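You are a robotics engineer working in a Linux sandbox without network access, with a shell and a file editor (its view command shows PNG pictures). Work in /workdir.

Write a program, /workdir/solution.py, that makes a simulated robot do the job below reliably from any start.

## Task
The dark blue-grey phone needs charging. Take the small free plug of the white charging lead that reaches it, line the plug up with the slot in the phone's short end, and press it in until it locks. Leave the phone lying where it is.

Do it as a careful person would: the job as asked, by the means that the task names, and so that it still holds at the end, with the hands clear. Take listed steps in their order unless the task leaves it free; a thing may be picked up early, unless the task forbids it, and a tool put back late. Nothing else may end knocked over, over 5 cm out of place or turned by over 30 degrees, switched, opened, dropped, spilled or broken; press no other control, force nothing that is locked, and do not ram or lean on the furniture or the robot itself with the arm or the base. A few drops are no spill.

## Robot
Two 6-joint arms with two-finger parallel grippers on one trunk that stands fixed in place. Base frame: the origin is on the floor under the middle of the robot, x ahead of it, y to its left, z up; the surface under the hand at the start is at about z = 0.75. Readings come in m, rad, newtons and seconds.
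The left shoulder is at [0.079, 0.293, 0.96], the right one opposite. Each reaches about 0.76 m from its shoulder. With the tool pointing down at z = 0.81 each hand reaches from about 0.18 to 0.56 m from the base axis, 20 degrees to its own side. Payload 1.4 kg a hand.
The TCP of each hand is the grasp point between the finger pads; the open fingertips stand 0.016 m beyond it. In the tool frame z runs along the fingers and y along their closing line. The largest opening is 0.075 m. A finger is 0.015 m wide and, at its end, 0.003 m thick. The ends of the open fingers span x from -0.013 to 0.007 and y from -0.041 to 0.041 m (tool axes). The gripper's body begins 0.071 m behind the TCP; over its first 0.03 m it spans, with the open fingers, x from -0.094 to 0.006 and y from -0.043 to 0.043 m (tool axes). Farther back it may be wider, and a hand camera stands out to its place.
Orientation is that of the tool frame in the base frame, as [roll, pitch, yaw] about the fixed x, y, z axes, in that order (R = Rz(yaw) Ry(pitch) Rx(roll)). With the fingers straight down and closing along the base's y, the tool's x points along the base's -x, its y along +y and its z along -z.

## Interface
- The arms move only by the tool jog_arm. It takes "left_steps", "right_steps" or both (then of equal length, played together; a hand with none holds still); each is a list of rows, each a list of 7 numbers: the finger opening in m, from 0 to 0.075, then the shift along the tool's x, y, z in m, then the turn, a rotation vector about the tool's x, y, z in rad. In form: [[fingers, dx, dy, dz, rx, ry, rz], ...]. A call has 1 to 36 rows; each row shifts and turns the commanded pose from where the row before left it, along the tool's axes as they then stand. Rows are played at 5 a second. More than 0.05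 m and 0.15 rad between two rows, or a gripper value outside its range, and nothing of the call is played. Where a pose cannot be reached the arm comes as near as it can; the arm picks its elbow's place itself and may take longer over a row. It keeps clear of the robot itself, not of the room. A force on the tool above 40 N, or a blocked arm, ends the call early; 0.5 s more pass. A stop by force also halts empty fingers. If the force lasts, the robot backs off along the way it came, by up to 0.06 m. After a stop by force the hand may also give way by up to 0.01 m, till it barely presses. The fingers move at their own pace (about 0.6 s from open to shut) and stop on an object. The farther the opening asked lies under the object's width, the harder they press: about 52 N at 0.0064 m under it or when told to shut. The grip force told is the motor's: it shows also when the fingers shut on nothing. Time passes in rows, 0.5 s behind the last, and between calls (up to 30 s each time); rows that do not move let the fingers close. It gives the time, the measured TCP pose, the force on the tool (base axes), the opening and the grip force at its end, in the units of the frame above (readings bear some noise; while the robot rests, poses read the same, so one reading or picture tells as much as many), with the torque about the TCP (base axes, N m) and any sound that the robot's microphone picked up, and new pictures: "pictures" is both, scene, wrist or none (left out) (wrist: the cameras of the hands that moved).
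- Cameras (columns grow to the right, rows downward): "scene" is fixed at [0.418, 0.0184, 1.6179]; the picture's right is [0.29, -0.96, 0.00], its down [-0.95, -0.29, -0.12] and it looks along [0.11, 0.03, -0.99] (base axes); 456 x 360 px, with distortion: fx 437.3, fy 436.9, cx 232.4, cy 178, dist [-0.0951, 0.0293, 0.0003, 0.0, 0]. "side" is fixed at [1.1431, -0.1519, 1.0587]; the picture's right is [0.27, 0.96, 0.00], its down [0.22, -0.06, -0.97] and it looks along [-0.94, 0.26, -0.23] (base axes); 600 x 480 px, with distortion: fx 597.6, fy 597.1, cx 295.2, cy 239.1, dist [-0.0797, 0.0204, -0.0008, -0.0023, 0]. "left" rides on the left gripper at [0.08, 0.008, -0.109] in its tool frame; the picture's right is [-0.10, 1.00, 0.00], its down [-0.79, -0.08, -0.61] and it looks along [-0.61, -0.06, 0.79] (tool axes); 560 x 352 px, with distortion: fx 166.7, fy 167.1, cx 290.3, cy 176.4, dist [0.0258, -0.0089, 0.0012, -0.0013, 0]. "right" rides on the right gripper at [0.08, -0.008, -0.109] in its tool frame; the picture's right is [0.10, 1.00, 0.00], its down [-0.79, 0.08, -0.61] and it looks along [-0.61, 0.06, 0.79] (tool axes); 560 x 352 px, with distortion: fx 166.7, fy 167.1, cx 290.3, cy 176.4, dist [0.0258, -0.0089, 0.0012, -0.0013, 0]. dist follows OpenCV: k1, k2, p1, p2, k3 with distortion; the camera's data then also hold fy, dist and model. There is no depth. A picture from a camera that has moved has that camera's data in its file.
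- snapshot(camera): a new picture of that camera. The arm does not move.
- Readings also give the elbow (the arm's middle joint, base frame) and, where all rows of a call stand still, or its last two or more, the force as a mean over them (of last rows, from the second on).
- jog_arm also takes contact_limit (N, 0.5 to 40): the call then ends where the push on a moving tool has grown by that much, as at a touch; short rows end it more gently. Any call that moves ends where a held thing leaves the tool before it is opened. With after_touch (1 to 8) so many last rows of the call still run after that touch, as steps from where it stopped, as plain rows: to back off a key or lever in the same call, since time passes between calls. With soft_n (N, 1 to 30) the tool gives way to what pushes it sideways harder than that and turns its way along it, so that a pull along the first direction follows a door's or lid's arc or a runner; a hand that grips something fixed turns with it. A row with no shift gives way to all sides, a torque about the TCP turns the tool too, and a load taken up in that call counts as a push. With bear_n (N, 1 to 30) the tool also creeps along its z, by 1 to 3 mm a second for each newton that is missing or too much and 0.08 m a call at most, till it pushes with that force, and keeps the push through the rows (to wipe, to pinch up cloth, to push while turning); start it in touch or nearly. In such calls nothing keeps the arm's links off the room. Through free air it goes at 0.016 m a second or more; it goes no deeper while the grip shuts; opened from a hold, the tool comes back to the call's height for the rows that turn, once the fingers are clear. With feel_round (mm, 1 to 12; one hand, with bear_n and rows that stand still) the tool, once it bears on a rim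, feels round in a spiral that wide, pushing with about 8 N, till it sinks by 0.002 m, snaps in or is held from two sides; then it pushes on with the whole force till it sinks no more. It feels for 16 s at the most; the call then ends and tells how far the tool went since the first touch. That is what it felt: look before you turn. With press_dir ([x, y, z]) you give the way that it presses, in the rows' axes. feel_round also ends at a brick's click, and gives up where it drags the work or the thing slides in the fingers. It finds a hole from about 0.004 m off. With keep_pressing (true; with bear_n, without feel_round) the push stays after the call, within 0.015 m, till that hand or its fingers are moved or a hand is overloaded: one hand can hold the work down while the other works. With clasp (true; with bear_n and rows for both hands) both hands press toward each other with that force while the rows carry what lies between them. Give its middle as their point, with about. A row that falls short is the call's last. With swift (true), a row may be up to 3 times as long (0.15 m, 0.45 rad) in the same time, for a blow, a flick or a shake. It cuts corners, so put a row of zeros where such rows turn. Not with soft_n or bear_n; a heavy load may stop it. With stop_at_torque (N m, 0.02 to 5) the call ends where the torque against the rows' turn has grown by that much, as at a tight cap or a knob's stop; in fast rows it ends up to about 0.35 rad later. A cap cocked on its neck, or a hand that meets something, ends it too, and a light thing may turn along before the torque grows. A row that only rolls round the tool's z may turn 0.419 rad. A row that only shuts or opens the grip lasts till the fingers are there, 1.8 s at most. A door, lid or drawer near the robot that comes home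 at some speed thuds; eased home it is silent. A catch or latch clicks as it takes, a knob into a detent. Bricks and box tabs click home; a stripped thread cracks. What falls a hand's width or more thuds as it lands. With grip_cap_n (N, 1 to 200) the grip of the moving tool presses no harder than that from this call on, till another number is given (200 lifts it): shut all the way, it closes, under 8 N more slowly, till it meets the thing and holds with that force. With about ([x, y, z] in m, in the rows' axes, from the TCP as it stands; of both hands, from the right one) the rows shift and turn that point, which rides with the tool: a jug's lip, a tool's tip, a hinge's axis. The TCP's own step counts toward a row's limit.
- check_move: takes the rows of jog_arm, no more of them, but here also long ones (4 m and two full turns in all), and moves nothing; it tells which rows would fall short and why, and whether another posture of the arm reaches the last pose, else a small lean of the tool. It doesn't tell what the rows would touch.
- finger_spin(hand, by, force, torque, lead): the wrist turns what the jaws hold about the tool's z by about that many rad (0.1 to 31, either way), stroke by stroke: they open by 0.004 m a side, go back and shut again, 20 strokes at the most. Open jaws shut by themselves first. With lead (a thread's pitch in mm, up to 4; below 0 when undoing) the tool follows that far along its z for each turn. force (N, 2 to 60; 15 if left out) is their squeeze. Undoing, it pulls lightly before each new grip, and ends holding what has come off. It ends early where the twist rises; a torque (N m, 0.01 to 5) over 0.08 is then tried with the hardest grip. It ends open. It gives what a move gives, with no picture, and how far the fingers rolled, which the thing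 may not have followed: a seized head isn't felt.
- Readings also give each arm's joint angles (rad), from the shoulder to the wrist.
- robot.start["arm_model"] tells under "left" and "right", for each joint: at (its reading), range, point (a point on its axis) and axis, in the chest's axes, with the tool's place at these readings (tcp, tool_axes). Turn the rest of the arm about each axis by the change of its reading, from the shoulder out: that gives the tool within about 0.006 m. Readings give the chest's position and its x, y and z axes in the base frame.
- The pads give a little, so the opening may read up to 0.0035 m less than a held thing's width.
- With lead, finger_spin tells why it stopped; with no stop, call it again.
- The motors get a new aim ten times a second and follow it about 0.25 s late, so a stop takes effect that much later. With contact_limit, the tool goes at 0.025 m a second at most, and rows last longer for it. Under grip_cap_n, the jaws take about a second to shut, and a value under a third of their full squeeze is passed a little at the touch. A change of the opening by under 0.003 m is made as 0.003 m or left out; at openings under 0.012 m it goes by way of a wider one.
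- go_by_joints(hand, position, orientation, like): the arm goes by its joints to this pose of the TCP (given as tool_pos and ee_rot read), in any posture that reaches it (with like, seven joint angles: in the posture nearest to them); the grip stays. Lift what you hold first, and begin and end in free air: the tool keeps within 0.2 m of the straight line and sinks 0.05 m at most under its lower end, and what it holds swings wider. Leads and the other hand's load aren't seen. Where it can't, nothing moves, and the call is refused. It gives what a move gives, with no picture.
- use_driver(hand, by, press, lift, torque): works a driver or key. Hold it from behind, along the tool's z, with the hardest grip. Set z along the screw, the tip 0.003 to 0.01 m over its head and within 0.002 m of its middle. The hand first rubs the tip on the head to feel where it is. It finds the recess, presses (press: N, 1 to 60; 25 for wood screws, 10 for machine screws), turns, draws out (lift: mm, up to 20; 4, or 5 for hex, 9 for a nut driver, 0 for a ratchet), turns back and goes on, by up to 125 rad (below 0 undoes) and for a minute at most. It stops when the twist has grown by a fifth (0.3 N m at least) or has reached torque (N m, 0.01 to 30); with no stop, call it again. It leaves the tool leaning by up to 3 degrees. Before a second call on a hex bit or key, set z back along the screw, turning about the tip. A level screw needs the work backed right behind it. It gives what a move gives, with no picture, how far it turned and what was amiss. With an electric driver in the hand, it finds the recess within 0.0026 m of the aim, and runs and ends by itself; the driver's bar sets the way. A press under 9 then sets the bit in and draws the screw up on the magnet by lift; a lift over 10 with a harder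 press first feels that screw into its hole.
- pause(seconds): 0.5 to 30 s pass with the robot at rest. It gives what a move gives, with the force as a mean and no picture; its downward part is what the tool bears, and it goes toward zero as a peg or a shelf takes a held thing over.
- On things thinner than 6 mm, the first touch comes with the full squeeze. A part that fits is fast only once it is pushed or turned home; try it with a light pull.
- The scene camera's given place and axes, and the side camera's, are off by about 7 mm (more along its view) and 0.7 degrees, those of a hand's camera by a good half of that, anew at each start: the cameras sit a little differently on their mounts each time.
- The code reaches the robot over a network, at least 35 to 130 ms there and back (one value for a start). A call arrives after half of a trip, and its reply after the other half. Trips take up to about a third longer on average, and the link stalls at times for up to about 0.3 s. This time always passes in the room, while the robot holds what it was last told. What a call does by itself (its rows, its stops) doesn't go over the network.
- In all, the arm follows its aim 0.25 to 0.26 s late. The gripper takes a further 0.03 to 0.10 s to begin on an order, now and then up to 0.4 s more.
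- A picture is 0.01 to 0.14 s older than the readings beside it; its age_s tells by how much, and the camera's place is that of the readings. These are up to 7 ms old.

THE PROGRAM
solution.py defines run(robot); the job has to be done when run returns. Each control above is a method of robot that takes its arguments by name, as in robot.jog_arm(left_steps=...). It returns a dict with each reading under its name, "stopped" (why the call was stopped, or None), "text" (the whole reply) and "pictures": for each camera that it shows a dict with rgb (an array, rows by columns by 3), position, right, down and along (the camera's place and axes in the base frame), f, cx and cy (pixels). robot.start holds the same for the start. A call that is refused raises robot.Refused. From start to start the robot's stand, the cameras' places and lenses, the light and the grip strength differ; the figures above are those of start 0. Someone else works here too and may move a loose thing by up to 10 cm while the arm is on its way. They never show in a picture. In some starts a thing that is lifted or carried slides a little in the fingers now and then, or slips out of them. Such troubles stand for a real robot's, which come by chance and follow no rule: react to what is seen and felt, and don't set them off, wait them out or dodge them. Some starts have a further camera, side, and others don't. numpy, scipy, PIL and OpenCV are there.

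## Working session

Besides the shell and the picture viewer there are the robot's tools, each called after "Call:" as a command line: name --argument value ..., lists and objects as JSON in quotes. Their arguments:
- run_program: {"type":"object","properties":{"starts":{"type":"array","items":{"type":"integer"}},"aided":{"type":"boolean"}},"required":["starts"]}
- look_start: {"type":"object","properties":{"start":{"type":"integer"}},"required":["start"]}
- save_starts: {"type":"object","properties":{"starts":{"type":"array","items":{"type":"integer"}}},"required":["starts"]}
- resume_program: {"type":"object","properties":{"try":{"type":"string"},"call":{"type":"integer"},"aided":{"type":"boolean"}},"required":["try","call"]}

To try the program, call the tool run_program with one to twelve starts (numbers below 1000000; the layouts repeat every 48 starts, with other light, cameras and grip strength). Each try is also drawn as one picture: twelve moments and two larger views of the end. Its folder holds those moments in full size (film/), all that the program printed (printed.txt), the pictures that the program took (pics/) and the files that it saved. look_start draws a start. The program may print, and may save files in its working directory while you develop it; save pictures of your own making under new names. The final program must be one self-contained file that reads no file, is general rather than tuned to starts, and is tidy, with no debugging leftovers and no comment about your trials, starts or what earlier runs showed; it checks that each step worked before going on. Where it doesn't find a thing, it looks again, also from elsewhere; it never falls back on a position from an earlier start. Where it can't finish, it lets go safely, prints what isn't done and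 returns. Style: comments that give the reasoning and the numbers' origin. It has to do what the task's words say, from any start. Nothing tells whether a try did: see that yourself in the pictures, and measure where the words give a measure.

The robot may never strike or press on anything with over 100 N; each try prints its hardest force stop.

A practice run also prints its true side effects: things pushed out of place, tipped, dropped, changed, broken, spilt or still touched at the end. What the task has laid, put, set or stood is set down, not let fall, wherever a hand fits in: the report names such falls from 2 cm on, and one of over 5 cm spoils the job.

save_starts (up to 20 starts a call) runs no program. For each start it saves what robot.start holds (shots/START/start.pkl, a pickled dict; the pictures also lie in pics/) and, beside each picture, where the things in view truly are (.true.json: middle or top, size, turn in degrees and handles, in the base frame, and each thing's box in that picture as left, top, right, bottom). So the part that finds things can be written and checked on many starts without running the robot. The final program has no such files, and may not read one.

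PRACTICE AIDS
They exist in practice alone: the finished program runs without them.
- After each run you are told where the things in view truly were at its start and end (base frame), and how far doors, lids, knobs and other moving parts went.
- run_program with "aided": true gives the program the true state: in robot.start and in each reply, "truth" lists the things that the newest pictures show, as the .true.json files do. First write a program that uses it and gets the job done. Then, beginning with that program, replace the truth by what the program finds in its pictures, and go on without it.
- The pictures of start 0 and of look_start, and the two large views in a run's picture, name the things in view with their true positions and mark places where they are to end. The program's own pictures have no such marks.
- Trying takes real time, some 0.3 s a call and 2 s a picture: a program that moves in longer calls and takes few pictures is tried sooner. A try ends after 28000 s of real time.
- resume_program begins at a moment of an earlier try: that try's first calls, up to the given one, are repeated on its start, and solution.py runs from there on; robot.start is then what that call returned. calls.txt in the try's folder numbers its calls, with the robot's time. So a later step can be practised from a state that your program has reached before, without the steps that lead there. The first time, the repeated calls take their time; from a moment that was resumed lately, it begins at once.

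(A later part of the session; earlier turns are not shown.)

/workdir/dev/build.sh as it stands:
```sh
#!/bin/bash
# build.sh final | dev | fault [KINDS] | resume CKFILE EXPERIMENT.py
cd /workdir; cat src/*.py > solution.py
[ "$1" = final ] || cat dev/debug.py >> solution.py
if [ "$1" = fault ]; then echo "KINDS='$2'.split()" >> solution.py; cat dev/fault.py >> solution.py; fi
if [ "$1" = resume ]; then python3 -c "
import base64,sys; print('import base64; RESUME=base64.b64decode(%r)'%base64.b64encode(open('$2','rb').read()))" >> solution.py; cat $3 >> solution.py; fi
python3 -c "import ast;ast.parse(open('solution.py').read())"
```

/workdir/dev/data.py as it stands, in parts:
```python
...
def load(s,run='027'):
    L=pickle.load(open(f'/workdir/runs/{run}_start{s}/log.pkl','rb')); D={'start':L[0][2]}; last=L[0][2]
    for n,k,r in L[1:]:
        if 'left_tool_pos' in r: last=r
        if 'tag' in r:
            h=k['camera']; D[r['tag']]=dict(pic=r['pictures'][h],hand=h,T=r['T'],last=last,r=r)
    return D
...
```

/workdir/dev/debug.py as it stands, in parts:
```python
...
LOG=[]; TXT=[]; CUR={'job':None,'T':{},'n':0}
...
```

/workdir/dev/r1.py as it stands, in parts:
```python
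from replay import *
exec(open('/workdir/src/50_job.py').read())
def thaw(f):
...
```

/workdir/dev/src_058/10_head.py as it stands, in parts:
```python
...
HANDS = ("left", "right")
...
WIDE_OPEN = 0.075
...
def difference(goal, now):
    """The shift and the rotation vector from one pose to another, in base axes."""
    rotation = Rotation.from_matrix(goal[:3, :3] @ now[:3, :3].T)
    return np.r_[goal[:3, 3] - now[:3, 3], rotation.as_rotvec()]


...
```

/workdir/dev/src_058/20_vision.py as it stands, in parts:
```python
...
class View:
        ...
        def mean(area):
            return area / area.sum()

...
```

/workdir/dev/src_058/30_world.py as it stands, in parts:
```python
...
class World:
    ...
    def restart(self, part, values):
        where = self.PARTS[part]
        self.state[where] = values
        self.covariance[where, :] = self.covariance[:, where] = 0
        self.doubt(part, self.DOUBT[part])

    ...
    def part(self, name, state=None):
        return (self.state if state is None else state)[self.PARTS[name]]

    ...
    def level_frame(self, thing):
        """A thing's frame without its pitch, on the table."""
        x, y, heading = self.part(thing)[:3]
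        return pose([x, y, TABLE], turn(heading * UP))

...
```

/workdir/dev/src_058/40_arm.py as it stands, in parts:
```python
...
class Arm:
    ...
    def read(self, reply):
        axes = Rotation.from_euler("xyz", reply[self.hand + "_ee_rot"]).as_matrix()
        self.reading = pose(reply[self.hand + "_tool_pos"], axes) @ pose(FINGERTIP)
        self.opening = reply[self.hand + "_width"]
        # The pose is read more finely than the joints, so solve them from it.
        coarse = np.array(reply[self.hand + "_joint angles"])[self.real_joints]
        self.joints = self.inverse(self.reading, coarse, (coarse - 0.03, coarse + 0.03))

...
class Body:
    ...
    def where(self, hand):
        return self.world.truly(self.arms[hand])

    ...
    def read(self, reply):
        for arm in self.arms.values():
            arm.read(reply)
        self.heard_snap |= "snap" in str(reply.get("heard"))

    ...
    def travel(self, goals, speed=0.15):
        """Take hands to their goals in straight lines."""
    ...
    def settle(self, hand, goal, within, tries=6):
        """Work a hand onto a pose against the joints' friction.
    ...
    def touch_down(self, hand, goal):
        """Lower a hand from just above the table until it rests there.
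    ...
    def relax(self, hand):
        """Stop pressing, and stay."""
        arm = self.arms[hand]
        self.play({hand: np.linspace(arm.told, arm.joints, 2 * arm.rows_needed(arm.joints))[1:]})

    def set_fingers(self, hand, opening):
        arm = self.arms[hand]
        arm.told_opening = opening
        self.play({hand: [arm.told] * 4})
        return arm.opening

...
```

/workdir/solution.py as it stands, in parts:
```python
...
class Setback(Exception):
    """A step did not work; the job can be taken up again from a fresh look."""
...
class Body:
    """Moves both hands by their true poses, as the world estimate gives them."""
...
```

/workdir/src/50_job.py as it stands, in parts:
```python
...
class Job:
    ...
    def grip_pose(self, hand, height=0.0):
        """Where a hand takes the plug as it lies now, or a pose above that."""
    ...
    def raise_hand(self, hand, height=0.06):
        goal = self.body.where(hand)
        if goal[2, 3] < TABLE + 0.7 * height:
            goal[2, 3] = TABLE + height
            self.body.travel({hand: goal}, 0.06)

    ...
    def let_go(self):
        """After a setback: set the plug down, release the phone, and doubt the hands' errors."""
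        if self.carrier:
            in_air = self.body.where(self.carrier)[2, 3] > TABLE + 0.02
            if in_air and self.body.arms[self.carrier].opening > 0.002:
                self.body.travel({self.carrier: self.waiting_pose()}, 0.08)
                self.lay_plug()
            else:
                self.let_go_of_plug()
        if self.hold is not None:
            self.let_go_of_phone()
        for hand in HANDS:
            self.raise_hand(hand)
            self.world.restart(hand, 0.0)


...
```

```bash
cd /workdir; cp dev/final_b.py solution.py; python3 dev/sum.py 066 | cut -c1-200; for s in 46 402113 5034; do echo == $s; grep -B9 -A2 -m1 'stopped in row' runs/066_start$s/trace.txt | cut -c1-330; done
```

```text
066_start17 ('89', '162') HO SNAP Plugged in. | low ph0.72 ph0.76 ph0.71 | stops
066_start35 ('86', '146') HO SNAP Plugged in. | low ph0.78 ph0.76 pl0.79 ph0.77 | stops
066_start46 ('109', '178') HO SNAP Setback: stopped in row 1 (right hand): the force on the tool passed its limit at 40 N (the readings are from after the stop); the commanded pose is now the measured
066_start100 ('60', '114')  SNAP Plugged in. | low | stops
066_start108 ('85', '163') HO SNAP Plugged in. | low | stops
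066_start1028 ('95', '172') HO SNAP Plugged in. | low ph0.72 ph0.72 ph0.72 | stops
066_start5034 ('202', '294') HO no snap Setback: stopped in row 1 (right hand): the force on the tool passed its limit at 40 N (the readings are from after the stop); the commanded pose is now the mea
066_start9039 ('91', '178') HO SNAP Plugged in. | low pl0.77 | stops
066_start12043 ('86', '159') HO SNAP Plugged in. | low ph0.69 ph0.72 ph0.70 | stops
066_start402113 ('100', '186') HO SNAP Setback: stopped in row 1 (right hand): the force on the tool passed its limit at 40 N (the readings are from after the stop); the commanded pose is now the meas
== 46
grip_plug right
   29 t47 r5 [-46.7 74.0 9.3] l47.4 r0.2 h-59.4 lead [ -1   7   9 -13  -1  -6] d5 q3 2.13 F[-0.4 0.8 2.8] w36.0 T tip [37.5 55.9 1.2] y-59 p5 ph [530.0 13.0 754.0] 0 90 z-1-8/9
settle
touch_down
   30 t50 r11 [-47.2 75.7 0.4] l48.1 r-0.1 h-59.4 lead [-3 31 -3  0  3 -5] d15 q3 2.15 F[-2.9 -1.1 8.7] w36.0 T tip [37.5 55.9 1.2] y-59 p5 ph [530.0 13.0 754.0] 0 90 z-1-8/9
settle
   31 t51 r1 [-47.5 75.4 0.2] l48.0 r-0.1 h-59.4 lead [ -3  32 -15   7   3  -4] d12 q3 2.15 F[-8.4 -5.7 9.6] w36.0 T tip [37.5 55.9 1.2] y-59 p5 ph [530.0 13.0 754.0] 0 90 z-1-8/9
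   32 t51 r1 [-48.0 74.9 0.2] l47.4 r-0.0 h-59.5 lead [ -1  32 -15 -11   3  -4] d9 q3 2.14 F[-7.7 -4.5 11.3] w35.9 T tip [37.5 55.9 1.2] y-59 p5 ph [530.0 13.0 754.0] 0 90 z-1-8/9
   33 t52 r1 [-47.6 75.0 0.4] l47.4 r-0.0 h-59.4 lead [  0  33 -16 -26   4  -4] d8 q3 2.14 F[-7.1 -5.4 10.1] w35.9 T tip [37.5 55.9 1.2] y-59 p5 ph [530.0 13.0 754.0] 0 90 z-1-8/9
   34 t53 r1 [-46.3 74.8 1.2] l47.5 r-0.1 h-59.3 lead [ -1  33 -15 -32   4  -3] d8 q3 2.13 F[0.3 1.2 0.2] w36.0 T tip [37.5 55.9 1.2] y-59 p5 ph [530.0 13.0 754.0] 0 90 z-1-8/9 stopped in row 1 (right hand): the force on the tool passed its limit at 40 N (the readings are from after the stop); the commanded pose is now the measu
let_go
raise_hand left
== 402113
seated
seated
     -> False
grip_plug right
   28 t49 r5 [-44.8 76.7 12.2] l47.8 r-0.1 h-57.6 lead [ -6  17   0  -5 -11   1] d8 q3 2.02 F[0.7 0.5 2.0] w36.0 T tip [40.0 58.2 1.0] y-57 p4 ph [580.0 13.0 754.0] 0 90 z-1-8/9
settle
touch_down
   29 t51 r10 [-45.7 78.2 -0.0] l47.3 r0.1 h-57.4 lead [ -7  34  -6 -14 -11  -1] d13 q3 2.02 F[-5.4 -2.7 6.8] w36.0 T tip [40.0 58.2 1.0] y-57 p4 ph [580.0 13.0 754.0] 0 90 z-1-8/9
settle
   30 t52 r1 [-42.5 73.2 1.9] l48.5 r-0.1 h-57.5 lead [ -9  25  -1  -6 -15  -2] d12 q3 2.01 F[1.9 1.5 -0.9] w36.0 T tip [40.0 58.2 1.0] y-57 p4 ph [580.0 13.0 754.0] 0 90 z-1-8/9 stopped in row 1 (right hand): the force on the tool passed its limit at 40 N (the readings are from after the stop); the commanded pose is now the mea
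let_go
raise_hand left
== 5034
seated
     -> False
grip_plug right
   29 t48 r5 [-47.5 74.0 7.5] l47.2 r-0.1 h-59.3 lead [ -4   7  13 -17  -6   5] d5 q3 2.07 F[-1.7 -0.9 2.9] w35.9 T tip [38.5 53.9 1.0] y-59 p4 ph [530.0 13.0 754.0] 0 90 z-1-8/9
settle
   30 t49 r1 [-46.1 71.4 9.3] l48.1 r-0.0 h-59.2 lead [-2  5  9 -7 -4  7] d6 q3 2.07 F[-1.6 0.2 2.6] w35.9 T tip [38.5 53.9 1.0] y-59 p4 ph [530.0 13.0 754.0] 0 90 z-1-8/9
touch_down
   31 t51 r9 [-45.5 72.1 1.7] l47.9 r0.2 h-59.5 lead [ -3  31  -4 -11  -5   2] d12 q3 2.07 F[-6.2 -3.9 7.1] w35.9 T tip [38.5 53.9 1.0] y-59 p4 ph [530.0 13.0 754.0] 0 90 z-1-8/9
settle
   32 t52 r4 [-43.8 71.5 2.3] l48.4 r0.2 h-59.2 lead [-4 29 -5  2 -3  4] d13 q3 2.07 F[0.6 0.5 1.0] w26.2 T tip [39.7 55.0 1.0] y-58 p4 ph [530.0 13.0 754.0] 0 90 z-1-8/9 stopped in row 1 (right hand): the force on the tool passed its limit at 40 N (the readings are from after the stop); the commanded pose is now the measured on
let_go
raise_hand left
```

View /workdir/runs/066_start5034/film.png

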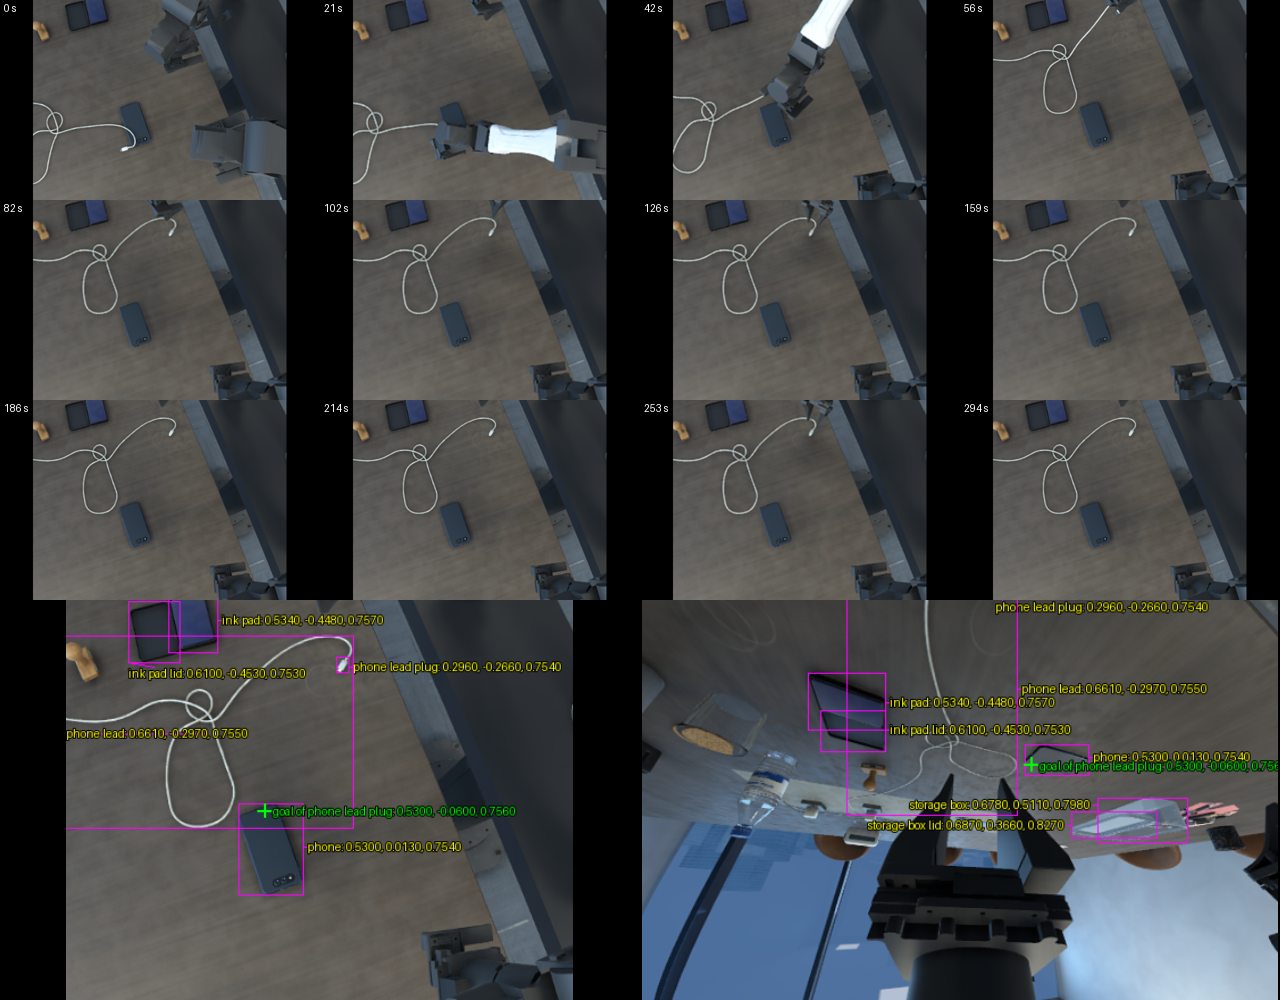

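```bash
cd /workdir; grep -c 'passed its limit' runs/0{4[0-9],5[0-9],6[0-9]}_*/trace.txt 2>/dev/null | grep -v ':0'; grep -A62 -m1 'stopped in row' runs/066_start5034/trace.txt | tail -61 | cut -c1-290
```

```text
runs/044_start41/trace.txt:1
runs/045_start20/trace.txt:1
runs/064_start402113/trace.txt:1
runs/066_start402113/trace.txt:1
runs/066_start46/trace.txt:1
runs/066_start5034/trace.txt:1
raise_hand left
raise_hand right
   33 t54 r5 [-45.7 72.1 59.3] l48.3 r0.2 h-59.3 lead [  3 -11 -11   7   1   2] d9 q3 2.05 F[1.5 0.1 -4.4] w10.8 T tip [38.5 56.9 58.0] y-59 p4 ph [530.0 13.0 754.0] 0 90 z56-65/9
attempt
survey
park
raise_hand left
raise_hand right
   34 t56 l10 [258.5 197.9 165.3] l24.1 r0.2 h-104.6 lead [  3  -1 -18  13   0  -2] d5 q3 2.19 F[-0.7 0.1 -1.6] w35.7 r10 [-282.8 193.3 173.7] l25.2 r-0.3 h-74.8 lead [ -7  -4  -4  -4 -13  -8] d4 q3 2.18 F[-3.0 1.9 -3.2] w10.8 T tip [-202.9 175.7 172.3] y-75 p-16 ph [530.0 13.0 754.0] 0 90
   35 snapshot {'camera': 'scene'}
      fit phone_outline 0.86 0.86 depth -inf L[0.0 0.0 0.0][-0.0 0.0 -0.0] R[-0.0 0.0 0.0][-0.0 0.0 -0.0] ph [534.9 10.1] 89.5 plug [466.6 -32.6][30.2 4.0]
survey_by_hand left
   36 t60 l11 [19.5 -5.4 95.9] l27.7 r-0.2 h-89.5 lead [  6   5 -17  19  12   4] d2 q3 0.94 F[-10.6 8.8 -1.3] w74.9 T tip [-202.9 175.7 173.3] y-75 p-16 ph [530.0 13.0 754.0] 0 90 z174-189/9
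   37 pause {'seconds': 1.0}
   38 snapshot {'camera': 'left'}
      fit phone_outline 0.89 0.89 depth -inf L[-7.9 5.5 -6.3][1.2 1.9 0.3] R[0.0 -0.0 0.0][0.0 0.0 0.0] ph [521.6 8.5] 91.5 plug [466.6 -32.6][30.2 4.0]
   39 t65 l5 [53.6 -50.5 94.3] l28.4 r-0.3 h-91.5 lead [ -1   7 -26  24  -3  -2] d3 q3 0.88 F[2.0 -1.3 1.3] w74.9 T tip [-202.9 174.7 173.3] y-75 p-16 ph [530.0 13.0 754.0] 0 90 z175-190/9
   40 pause {'seconds': 1.0}
   41 snapshot {'camera': 'left'}
park
raise_hand left
raise_hand right
   42 t70 l11 [266.6 176.5 167.6] l24.4 r0.0 h-106.5 lead [ -5 -16   0  15  -8  -4] d5 q3 2.18 F[0.4 -2.8 -0.2] w74.9 r11 [-274.2 188.9 167.5] l24.4 r0.3 h-76.3 lead [-3  0  8 -7 -8 -4] d2 q3 2.18 F[2.0 0.8 1.8] w10.8 T tip [-203.9 174.7 166.3] y-75 p-16 ph [530.0 13.0 754.0] 0 90 z167-183
survey_by_hand right
   43 t72 r11 [-40.4 -17.4 99.1] l27.5 r-0.2 h-91.4 lead [  7   3  12 -11   9   8] d5 q3 0.92 F[-10.6 -7.2 -0.8] w74.9 T tip [-195.0 221.8 1.8] y-48 p7 ph [530.0 13.0 754.0] 0 90 z-1-9/9 heard: thud
   44 pause {'seconds': 1.0}
   45 snapshot {'camera': 'right'}
      fit phone_outline 0.87 0.87 depth -inf L[-9.5 1.1 -5.4][0.2 2.3 0.3] R[4.3 9.3 0.2][2.1 -0.9 0.8] ph [534.7 20.8] 91.1 plug [466.6 -32.6][30.2 4.0]
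   46 t76 r5 [-89.1 -31.1 96.0] l27.5 r-0.2 h-91.5 lead [ 3  8 -8  4 -5 -6] d3 q3 0.87 F[-5.1 -2.2 -0.8] w74.9 T tip [-195.0 221.8 1.8] y-48 p7 ph [530.0 13.0 754.0] 0 90 z-1-9/9
   47 pause {'seconds': 1.0}
   48 snapshot {'camera': 'right'}
park
raise_hand left
raise_hand right
   49 t81 l11 [252.9 190.2 169.1] l25.0 r0.0 h-106.2 lead [ -1 -14  -9  -2  -6   7] d8 q3 2.18 F[1.7 -1.2 -0.9] w74.9 r11 [-288.4 197.8 172.6] l25.7 r-0.0 h-76.5 lead [ 2 -8  8  9 -5 -8] d5 q3 2.17 F[3.3 1.6 2.2] w74.9 T tip [-195.0 221.8 1.8] y-48 p7 ph [530.0 13.0 754.0] 0 90 z-1-9/9
let_go
raise_hand left
raise_hand right
attempt
survey
park
raise_hand left
raise_hand right
   50 t82 l1 [251.9 191.2 163.8] l24.3 r-0.3 h-105.9 lead [-3  0 -6 17 -4  1] d3 q3 2.20 F[-4.2 -0.7 -0.4] w74.9 r1 [-288.6 201.8 167.1] l24.1 r-0.2 h-76.0 lead [  5   4   8 -10 -10  -3] d4 q3 2.18 F[-1.1 -0.4 0.7] w74.9 T tip [-195.0 221.8 1.8] y-48 p7 ph [530.0 13.0 754.0] 0 90 z-1-9/9
   51 snapshot {'camera': 'scene'}
      fit phone_outline 0.87 0.87 depth -inf L[0.0 0.0 0.0][-0.0 0.0 -0.0] R[-0.0 -0.0 -0.0][0.0 -0.0 0.0] ph [534.9 9.1] 89.4 plug [466.6 -33.4][30.2 4.0]
      fit plug_outline 0.89 0.89 depth -inf L[0.0 0.0 0.0][-0.0 0.0 -0.0] R[-0.0 -0.0 -0.0][0.0 -0.0 0.0] ph [534.9 9.1] 89.4 plug [299.8 -267.2][42.1 1.7]
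hover_over_plug right
   52 t85 r4 [-278.7 233.6 67.9] l27.7 r0.2 h-47.4 lead [ -5   7   3  -5 -12  -6] d2 q3 2.61 F[-0.7 1.7 4.2] w74.9 T tip [-195.0 221.8 1.8] y-48 p7 ph [530.0 13.0 754.0] 0 90 z-1-9/9
   53 pause {'seconds': 1.0}
   54 snapshot {'camera': 'right'}
      fit phone_outline 0.94 0.94 depth -inf L[-0.0 0.0 -0.0][-0.0 -0.0 -0.0] R[8.4 -0.2 3.9][1.4 -2.6 0.0] ph [536.2 11.1] 89.5 plug [301.4 -265.1][42.1 1.7]
      fit plug_outline 0.86 0.86 depth -inf L[-0.0 0.0 -0.0][-0.0 -0.0 -0.0] R[9.1 3.1 1.2][1.6 -2.8 -0.4] ph [536.3 10.0] 89.5 plug [302.3 -265.8][41.7 6.1]
   55 t89 r5 [-280.9 236.2 48.1] l47.6 r0.7 h-47.9 lead [ -1   3   7 -11  -9  -4] d2 q3 2.89 F[0.3 0.9 2.2] w35.7 T tip [-195.0 221.8 1.8] y-48 p7 ph [530.0 13.0 754.0] 0 90 z-1-9/9
   56 pause {'seconds': 1.0}
   57 snapshot {'camera': 'right'}
      fit phone_outline 0.91 0.91 depth -inf L[-0.0 0.0 -0.0][-0.0 -0.0 -0.0] R[8.5 0.4 4.4][1.0 -3.1 0.1] ph [536.2 10.0] 89.5 plug [302.3 -265.9][41.7 6.1]
      fit plug_outline 0.89 0.89 depth -inf L[-0.0 0.0 -0.0][-0.0 -0.0 -0.0] R[7.4 0.5 5.8][1.0 -2.8 -0.0] ph [536.2 10.0] 89.5 plug [302.3 -265.9][41.7 6.5]
seated
seated
     -> False
```

```bash
cd /workdir; python3 - <<'E'
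import pickle,numpy as np
for s,n in (('46',34),('402113',30),('5034',32)):
    L=pickle.load(open(f'runs/066_start{s}/log.pkl','rb'))
    for i in (n-2,n-1):
        name,k,r=L[i]
        print(s,i+1,name,np.round(np.array(k['right_steps'])[-1]*1e3,1),len(k['right_steps']),r['t'],r['right_tool_pos'],r['right_wrist_force'],r['right_moment'])
    print([l for l in r['text'].split('\n') if not l.startswith(('left_','right_','chest'))])
E
```

```text
46 33 jog_arm [ 36.   -4.2   1.1   0.7  -2.6 -15.7   0. ] 1 52.2 [0.4483, -0.0311, 0.7713] [-7.1, -5.4, 10.1] [0.05, 0.15, 0.12]
46 34 jog_arm [36.  -2.   0.5  0.4 -0.7 -7.1  0.5] 1 53.2 [0.4484, -0.0299, 0.7721] [0.3, 1.2, 0.2] [-0.05, 0.09, 0.05]
['t: 53.2', "right joints allow a turn about the tool's z of: [1.92, -2.094]", 'stops so far: 1, the hardest at 40 N', 'stopped in row 1 (right hand): the force on the tool passed its limit at 40 N (the readings are from after the stop); the commanded pose is now the measured one']
402113 29 jog_arm [36.   1.4 -0.1  1.  -0.3  1.2  0. ] 10 51.4 [0.4887, -0.0219, 0.7873] [-5.4, -2.7, 6.8] [-0.24, 0.07, -0.1]
402113 30 jog_arm [ 36.   -5.1   0.    0.7  -0.7 -17.3  -1.6] 1 52.4 [0.4931, -0.019, 0.7895] [1.9, 1.5, -0.9] [0.03, 0.01, 0.0]
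['t: 52.4', "right joints allow a turn about the tool's z of: [1.92, -2.094]", 'stops so far: 1, the hardest at 40 N', 'stopped in row 1 (right hand): the force on the tool passed its limit at 40 N (the readings are from after the stop); the commanded pose is now the measured one']
5034 31 jog_arm [36.   1.1  0.1  1.2  0.1  1.4  0.1] 9 51.4 [0.4557, -0.0359, 0.7602] [-6.2, -3.9, 7.1] [-0.02, -0.02, 0.08]
5034 32 jog_arm [ 0. -0.  0.  0. -0.  0. -0.] 4 52.2 [0.4563, -0.0342, 0.7606] [0.6, 0.5, 1.0] [-0.07, 0.04, 0.03]
['t: 52.2', "right joints allow a turn about the tool's z of: [1.92, -2.094]", 'stops so far: 1, the hardest at 40 N', 'stopped in row 1 (right hand): the force on the tool passed its limit at 40 N (the readings are from after the stop); the commanded pose is now the measured one']
```

```bash
cd /workdir; for s in 044_start41 045_start20; do echo == $s; grep -B5 -m1 'passed its limit' runs/$s/trace.txt | cut -c1-250; done; echo; awk '/^seated/{n++} n==6' runs/066_start5034/trace.txt | head -24 | cut -c1-230
```

```text
== 044_start41
    9 t16 r7 [65.5 -53.5 6.3] l43.2 r0.9 h-89.3 lead [ -3  -2  18 -12  -5   3] d4 q3 0.45 F[-5.2 -4.4 1.9] w36.0 T tip [140.0 -76.5 -1.2] y-90 p0 ph [530.0 13.0 754.0] 0 90 z0-6/9
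settle
   10 t18 r4 [66.3 -53.6 8.6] l43.3 r1.0 h-89.2 lead [ -3 -26  42 -28  -3   2] d4 q3 0.44 F[0.2 0.1 -0.5] w36.0 T tip [140.0 -76.5 -1.2] y-90 p0 ph [530.0 13.0 754.0] 0 90 z0-6/9
   11 t19 r4 [67.9 -55.7 15.0] l43.8 r1.6 h-89.1 lead [ -2 -27  40 -28   1   2] d6 q3 0.44 F[-1.4 -1.1 -1.1] w36.0 T tip [140.0 -76.5 -1.2] y-90 p0 ph [530.0 13.0 754.0] 0 90 z0-6/9
touch_down
   12 t21 r10 [67.1 -54.3 1.4] l44.0 r1.2 h-89.3 lead [ -4  40 -14  14  -2   2] d23 q3 0.50 F[0.3 0.6 0.0] w36.0 T tip [140.0 -76.5 -1.2] y-90 p0 ph [530.0 13.0 754.0] 0 90 z0-6/9 stopped in row 7 (right hand): the force on the tool passed its limit 
== 045_start20
press (2, ([-10.,   2.,   0.]), (5, (3.0), -0.7))
  209 t332 l8 [53.9 1.9 -3.4] l44.0 r-0.2 h179.5 lead [11 68 33  1 83 11] d58 q3 1.17 F[-1.3 3.8 12.3] w71.5 r8 [29.1 80.0 35.0] l46.2 r5.9 h-8.3 lead [ 42 -23  74 -84 -24   5] d28 q3 0.50 F[-14.2 -12.6 1.6] w10.6 tip [120.4 77.0 34.5] T tip [115.0 7
let_go
  210 t335 r15 [-115.7 0.8 28.5] l45.7 r-5.2 h-13.3 lead [  -3  -93  215 -104   11   -3] d12 q3 0.27 F[-5.0 -1.7 1.7] w10.6 tip [-24.5 -3.1 27.8] T tip [-25.3 2.0 5.5] y-14 p-1 ph [589.0 65.0 754.0] 8 90 z7-14/9
lay_plug
  211 t336 r6 [-116.4 3.6 11.1] l45.6 r-4.0 h-13.5 lead [  -1  -98  247 -162   16   -4] d13 q3 0.24 F[-0.1 0.9 -1.4] w10.6 tip [-25.3 -0.5 10.4] T tip [-25.8 -9.1 1.5] y-14 p-1 ph [587.0 65.0 755.0] 8 90 z2-9/10 stopped in row 4 (right hand): the for

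seated
     -> False
grip_plug right
   77 t119 r11 [-278.7 236.3 58.9] l48.2 r0.6 h-47.4 lead [  12  361   89 -432   17    4] d54 q3 2.87 F[0.5 -1.3 2.3] w35.9 T tip [-195.0 221.8 1.8] y-48 p7 ph [530.0 13.0 754.0] 0 90 z-1-9/9
settle
   78 t119 r1 [-279.0 239.4 59.8] l47.4 r1.1 h-47.7 lead [  10  324   81 -398   17   -1] d49 q3 2.87 F[-1.0 -1.4 -3.6] w35.9 T tip [-195.0 221.8 1.8] y-48 p7 ph [530.0 13.0 754.0] 0 90 z-1-9/9
   79 t120 r1 [-279.8 238.2 60.8] l47.4 r0.6 h-47.8 lead [   6  328   80 -391   11   -8] d50 q3 2.87 F[-0.3 -1.5 0.0] w35.9 T tip [-195.0 221.8 1.8] y-48 p7 ph [530.0 13.0 754.0] 0 90 z-1-9/9
touch_down
   80 t123 r12 [-280.8 238.0 43.3] l47.7 r0.4 h-48.0 lead [  -2  402   62 -435   -3  -10] d53 q3 2.91 F[0.5 -0.1 2.0] w35.9 T tip [-195.0 221.8 1.8] y-48 p7 ph [530.0 13.0 754.0] 0 90 z-1-9/9
settle
   81 t124 r1 [-280.5 238.4 51.6] l47.6 r0.7 h-47.6 lead [   2  345   74 -411    2   -5] d48 q3 2.88 F[0.6 1.3 -4.6] w35.9 T tip [-195.0 221.8 1.8] y-48 p7 ph [530.0 13.0 754.0] 0 90 z-1-9/9
   82 t125 r1 [-279.9 238.1 53.2] l47.5 r0.7 h-47.5 lead [   3  344   75 -408    7    7] d49 q3 2.88 F[-2.5 0.2 -1.4] w35.9 T tip [-195.0 221.8 1.8] y-48 p7 ph [530.0 13.0 754.0] 0 90 z-1-9/9
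   83 t125 r1 [-280.0 238.1 53.3] l47.6 r1.0 h-47.9 lead [   6  342   73 -403   11    2] d49 q3 2.88 F[0.2 0.3 -1.5] w35.9 T tip [-195.0 221.8 1.8] y-48 p7 ph [530.0 13.0 754.0] 0 90 z-1-9/9
   84 t126 r1 [-280.2 237.7 53.7] l47.6 r0.8 h-47.9 lead [   8  345   74 -404   12   -7] d49 q3 2.88 F[0.8 0.7 -1.6] w35.9 T tip [-195.0 221.8 1.8] y-48 p7 ph [530.0 13.0 754.0] 0 90 z-1-9/9
   85 t128 r4 [-279.8 236.4 54.2] l47.9 r0.6 h-47.8 lead [   5  344   72 -393   12   -9] d50 q3 2.88 F[0.2 -1.2 -0.4] w0.0 T tip [-195.0 221.8 1.8] y-48 p7 ph [530.0 13.0 754.0] 0 90 z-1-9/9
let_go
let_go_of_plug
   86 t129 r3 [-280.7 233.4 101.9] l48.5 r0.1 h-47.9 lead [   5  212  117 -317    5    0] d48 q3 2.76 F[0.2 2.0 -3.3] w0.0 tip [-193.4 217.8 49.9] T tip [-195.0 221.8 1.8] y-48 p7 ph [530.0 13.0 754.0] 0 90 z-1-9/9
   87 t130 r4 [-280.7 233.4 101.9] l48.5 r0.1 h-47.9 lead [   5  212  117 -317    5    0] d48 q3 2.76 F[-0.4 1.9 -1.0] w35.9 tip [-193.4 217.8 49.9] T tip [-195.0 221.8 1.8] y-48 p7 ph [530.0 13.0 754.0] 0 90 z-1-9/9
raise_hand
raise_hand left
raise_hand right
attempt
survey
```

```bash
cd /workdir; cat > dev/x10.py <<'E'

def run(robot):
    for c in ('side','scene','right'):
        try: robot.snapshot(camera=c)
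        except Exception as e: print(c,e)
E
dev/build.sh dev; cat dev/x10.py >> solution.py
```

```text
(no output)
```

Call:
resume_program --try "066_start402113" --call 29 --aided true

```text
start 402113: the program ran to its end; ended at 52 s after 3 calls; force stops 0; side effects: none; picture: runs/067_start402113/film.png
truly, at the start (base frame, m): phone lead plug middle [0.64, 0.08, 0.753], turned -90.0 degrees; phone middle [0.58, 0.013, 0.754], turned 180.0 degrees; ink pad middle [0.584, -0.448, 0.757], turned -94.0 degrees
truly, at the end (base frame, m): phone lead plug middle [0.508, -0.029, 0.754], turned -57.0 degrees; phone middle [0.58, 0.013, 0.754], turned 180.0 degrees; phone lead middle [0.851, -0.169, 0.755]; ink pad middle [0.584, -0.448, 0.757], turned -94.0 degrees; storage box lid middle [0.737, 0.366, 0.827], turned to 182.3 degrees (shut 0.0, open 182.0)
truly, parts that move: ink pad lid turns from 0 (shut) to 180 (open) degrees: 179.5 at the start, 179.5 to 179.5 on the way, 179.5 at the end; storage box lid turns from 0 (shut) to 182 (open) degrees: 182.3 at the start, 182.3 to 182.3 on the way, 182.3 at the end
```

```bash
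cd /workdir; cp dev/final_b.py solution.py; ls runs/067_start402113/pics; python3 - <<'E'
import cv2,glob,numpy as np
f=sorted(glob.glob('runs/067_start402113/pics/*_side.png'))[-1]; im=cv2.imread(f)
g=sorted(glob.glob('runs/067_start402113/pics/*_scene.png'))[-1]; sc=cv2.imread(g)
a=cv2.resize(im[230:380,180:400],None,fx=4,fy=4,interpolation=cv2.INTER_CUBIC)
b=cv2.resize(sc[100:300,130:330],None,fx=3,fy=3,interpolation=cv2.INTER_CUBIC)
cv2.imwrite('view/a.png',np.hstack([a,b]))
E
```

```text
039_side.json
039_side.png
040_scene.json
040_scene.png
041_right.json
041_right.png
```

View /workdir/view/a.png

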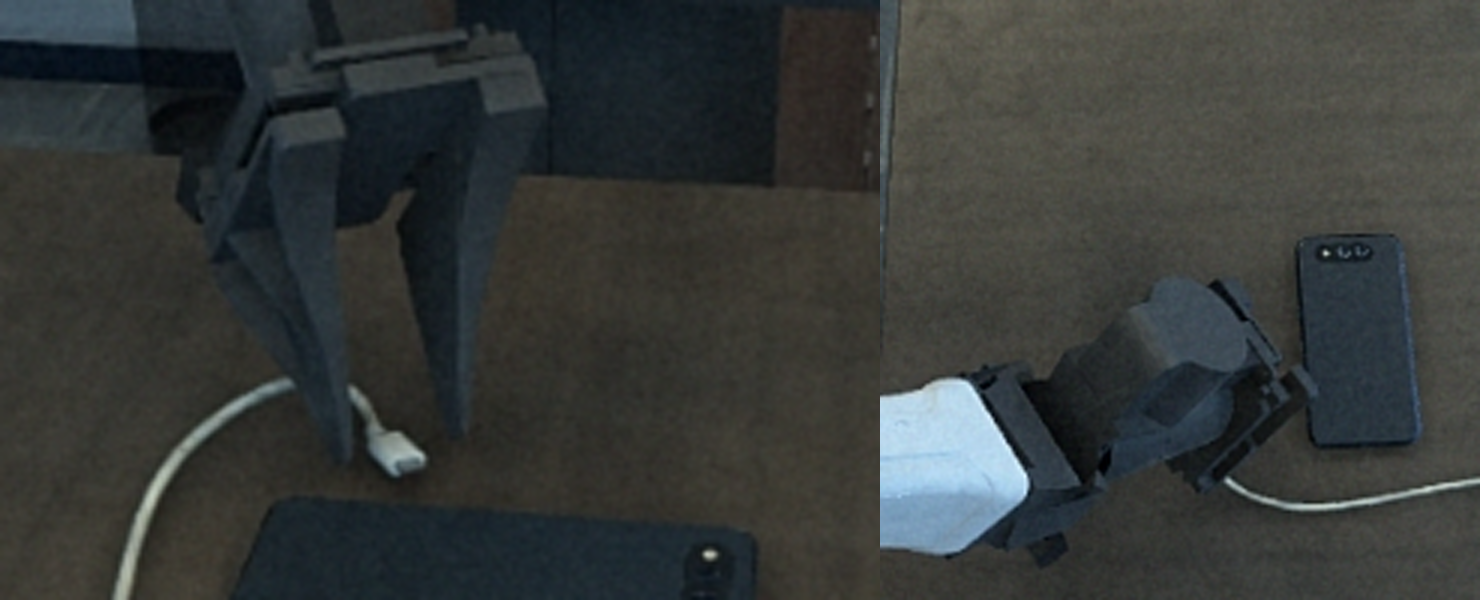

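```bash
cd /workdir; python3 - <<'E'
p='src/50_job.py'; s=open(p).read()
s=s.replace('''        for hand in HANDS:
            self.raise_hand(hand)
            self.world.restart(hand, 0.0)
''','''        for hand, arm in self.body.arms.items():
            if arm.told_opening == 0:
                # A stop came as the fingers were shutting; they must not carry anything off.
                self.body.set_fingers(hand, min(arm.opening + 0.025, WIDE_OPEN))
            self.raise_hand(hand)
            self.world.restart(hand, 0.0)
''')
open(p,'w').write(s)
E
ls runs/066_start402113/ck*; cat > dev/x11.py <<'E'

def experiment(job):
    import collections
    body=job.body; hand='right'; arm=body.arms[hand]
    job.world.part('plug')[3]=np.radians(4)
    N=collections.Counter(); S=collections.Counter(); R=collections.defaultdict(list)
    for k in range(CYCLES):
        v=VARIANTS[k%len(VARIANTS)]; N[v]+=1; step='up'
        try:
            arm.told_opening=0.036
            body.travel({hand: job.grip_pose(hand,0.035)},0.08)
            body.travel({hand: job.grip_pose(hand, 0.012)}, 0.04)
            body.settle(hand, job.grip_pose(hand, 0.010), [0.002, 0.003, 0.005], 2)
            step='touch'
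            height = min(body.touch_down(hand, job.grip_pose(hand)) - 0.001, 0.002)
            z0=body.where(hand)[2,3]
            if v=='relax': step='relax'; body.relax(hand)
            step='settle'
            body.settle(hand, job.grip_pose(hand, height), [0.0015, 0.003, 0.0025], 4)
            step='close'
            body.set_fingers(hand, 0.024)
            m=(inv(job.grip_pose(hand))@body.where(hand))[:3,3]; m=job.world.level_frame('plug')[:3,:3].T@difference(body.where(hand),job.grip_pose(hand))[:3]
            R[v].append([m[0]*1e3,(body.where(hand)[2,3]-z0)*1e3,LOG[-1][2]['right_wrist_force'][2]])
        except Setback as e:
            S[v,step]+=1
    print(dict(N),dict(S))
    for v in R: print(v,'ahead,rise,Fz',np.mean(R[v],0).round(1),np.std(R[v],0).round(1),np.max(R[v],0).round(1))
CYCLES=60; VARIANTS=['as is','relax']
E
dev/build.sh resume $(ls runs/066_start402113/ck_02*_grip_plug.pkl) dev/x11.py
```

```text
runs/066_start402113/ck_008_grip_plug.pkl
runs/066_start402113/ck_012_carry_plug.pkl
runs/066_start402113/ck_027_grip_plug.pkl
runs/066_start402113/ck_039_grip_plug.pkl
runs/066_start402113/ck_044_carry_plug.pkl
runs/066_start402113/ck_046_hold_phone.pkl
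runs/066_start402113/ck_056_feel_into_slot.pkl
runs/066_start402113/ck_075_press_home.pkl
runs/066_start402113/ck_084_press_home.pkl
```

Call:
resume_program --try "066_start402113" --call 27 --aided true

```text
start 402113: the program ran to its end; ended at 560 s after 367 calls; force stops 0; side effects: none; picture: runs/068_start402113/film.png
truly, at the start (base frame, m): phone lead plug middle [0.64, 0.08, 0.753], turned -90.0 degrees; phone middle [0.58, 0.013, 0.754], turned 180.0 degrees; ink pad middle [0.584, -0.448, 0.757], turned -94.0 degrees
truly, at the end (base frame, m): phone lead plug middle [0.508, -0.029, 0.754], turned -57.0 degrees; phone middle [0.58, 0.013, 0.754], turned 180.0 degrees; phone lead middle [0.851, -0.169, 0.755]; ink pad middle [0.584, -0.448, 0.757], turned -94.0 degrees; storage box lid middle [0.737, 0.366, 0.827], turned to 182.3 degrees (shut 0.0, open 182.0)
truly, parts that move: ink pad lid turns from 0 (shut) to 180 (open) degrees: 179.5 at the start, 179.5 to 179.5 on the way, 179.5 at the end; storage box lid turns from 0 (shut) to 182 (open) degrees: 182.3 at the start, 182.3 to 182.3 on the way, 182.3 at the end
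{'as is': 30, 'relax': 30} {}
as is ahead,rise,Fz [0.6 0.1 5. ] [1.1 0.2 1. ] [2.9 0.4 6.9]
relax ahead,rise,Fz [1.  1.1 1.9] [1.3 0.3 1.3] [4.7 1.6 5. ]
```

```bash
cd /workdir; cat dev/fault.py | head -50; cat > dev/stops.py <<'E'

# ================= dev only: fake force stops at random call sites =================
import sys, zlib
_play=Body.play; SEEN=set(); FIRED=[]
def play(self,paths,rest=True):
    if 'rng' not in CUR: CUR['rng']=np.random.default_rng(zlib.crc32(str(self.robot.start['left_tool_pos']).encode())+SALT)
    rng=CUR['rng']; f=sys._getframe(1); site=[]
    while f:
        n=f.f_code.co_name
        if n in('attempt','run'): site.append(f.f_lineno); break
        if n not in('g','play'): site.append((n,f.f_lineno))
        f=f.f_back
    site=tuple(site); name='<'.join(s[0] for s in site[:-1]); closing=site[0][0]=='set_fingers'
    new=site not in SEEN; SEEN.add(site)
    if not (new and len(FIRED)<5 and rng.random()<(0.4 if closing else 0.05)): return _play(self,paths,rest)
    n=len(next(iter(paths.values()))); k=int(rng.integers(1,n+1))
    before={h:self.arms[h].opening for h in paths}
    _play(self,{h:list(p)[:k] for h,p in paths.items()},False)
    _play(self,{h:[self.arms[h].joints] for h in paths},False)
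    FIRED.append(name); print(f"[{CUR['n']} {name} {k}/{n}]",end=' ')
    raise Setback('x')
Body.play=play
E
dev/build.sh dev; echo "SALT=0" >> solution.py; cat dev/stops.py >> solution.py
```

```text
# ================= dev only: one injected trouble a try, to test the recovery =================
KINDS=globals().get('KINDS') or ['plug_moved','phone_early','phone_late','drop_first','drop_last','slide']
FA={'kind':None}
def _shift(job,thing):
    g=FA['rng']; a=g.uniform(0,2*np.pi); d=g.choice([0.012,0.025,0.05,0.08])
    job.world.part(thing)[:3]+=[d*np.cos(a),d*np.sin(a),g.uniform(-.2,.2)]; print('FAULT',FA['kind'],d,round(a,1)); say('FAULT',FA['kind']); FA['kind']=None
_init2=Job.__init__
def init2(self,robot):
    _init2(self,robot); FA['rng']=g=np.random.default_rng(int(robot.start['pictures']['scene']['rgb'].sum())); FA['kind']=KINDS[g.integers(len(KINDS))]
Job.__init__=init2
_survey=Job.survey
def survey(self):
    _survey(self)
    if FA['kind']=='plug_moved': _shift(self,'plug')
    if FA['kind']=='phone_early': _shift(self,'phone')
Job.survey=survey
_hold=Job.hold_phone
def hold(self):
    if FA['kind']=='phone_late': _shift(self,'phone')
    if FA['kind']=='slide':
        g=FA['rng']; c=np.r_[g.choice([-.005,.005]),0,g.uniform(-.002,.002),0,g.choice([-.12,.12]),0]
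        self.tip_in_hand=self.tip_in_hand@pose([-.018,0,0])@nudge(c)@pose([.018,0,0]); print('FAULT slide',c.round(3)); say('FAULT slide'); FA['kind']=None
    _hold(self)
Job.hold_phone=hold
_travel=Body.travel
def travel(self,goals,speed=0.15):
    j=CUR['job']
    if j.carrier in goals and speed==0.08 and (FA['kind']=='drop_first' or FA['kind']=='drop_last' and j.carrier==j.plug_hand):
        h=j.carrier; s=FA['rng'].uniform(0.05,1); print('FAULT',FA['kind'],round(s,2)); say('FAULT',FA['kind']); FA['kind']=None
        _travel(self,{h:moved(self.where(h),s*difference(goals[h],self.where(h)))},speed); self.set_fingers(h,0.03); self.set_fingers(h,0.0)
    _travel(self,goals,speed)
Body.travel=travel
_view=Body.view
def view(self,camera):
    v=_view(self,camera)
    if camera=='scene' and FA['kind']=='blind': v.rgb[:]=100
    return v
Body.view=view
```

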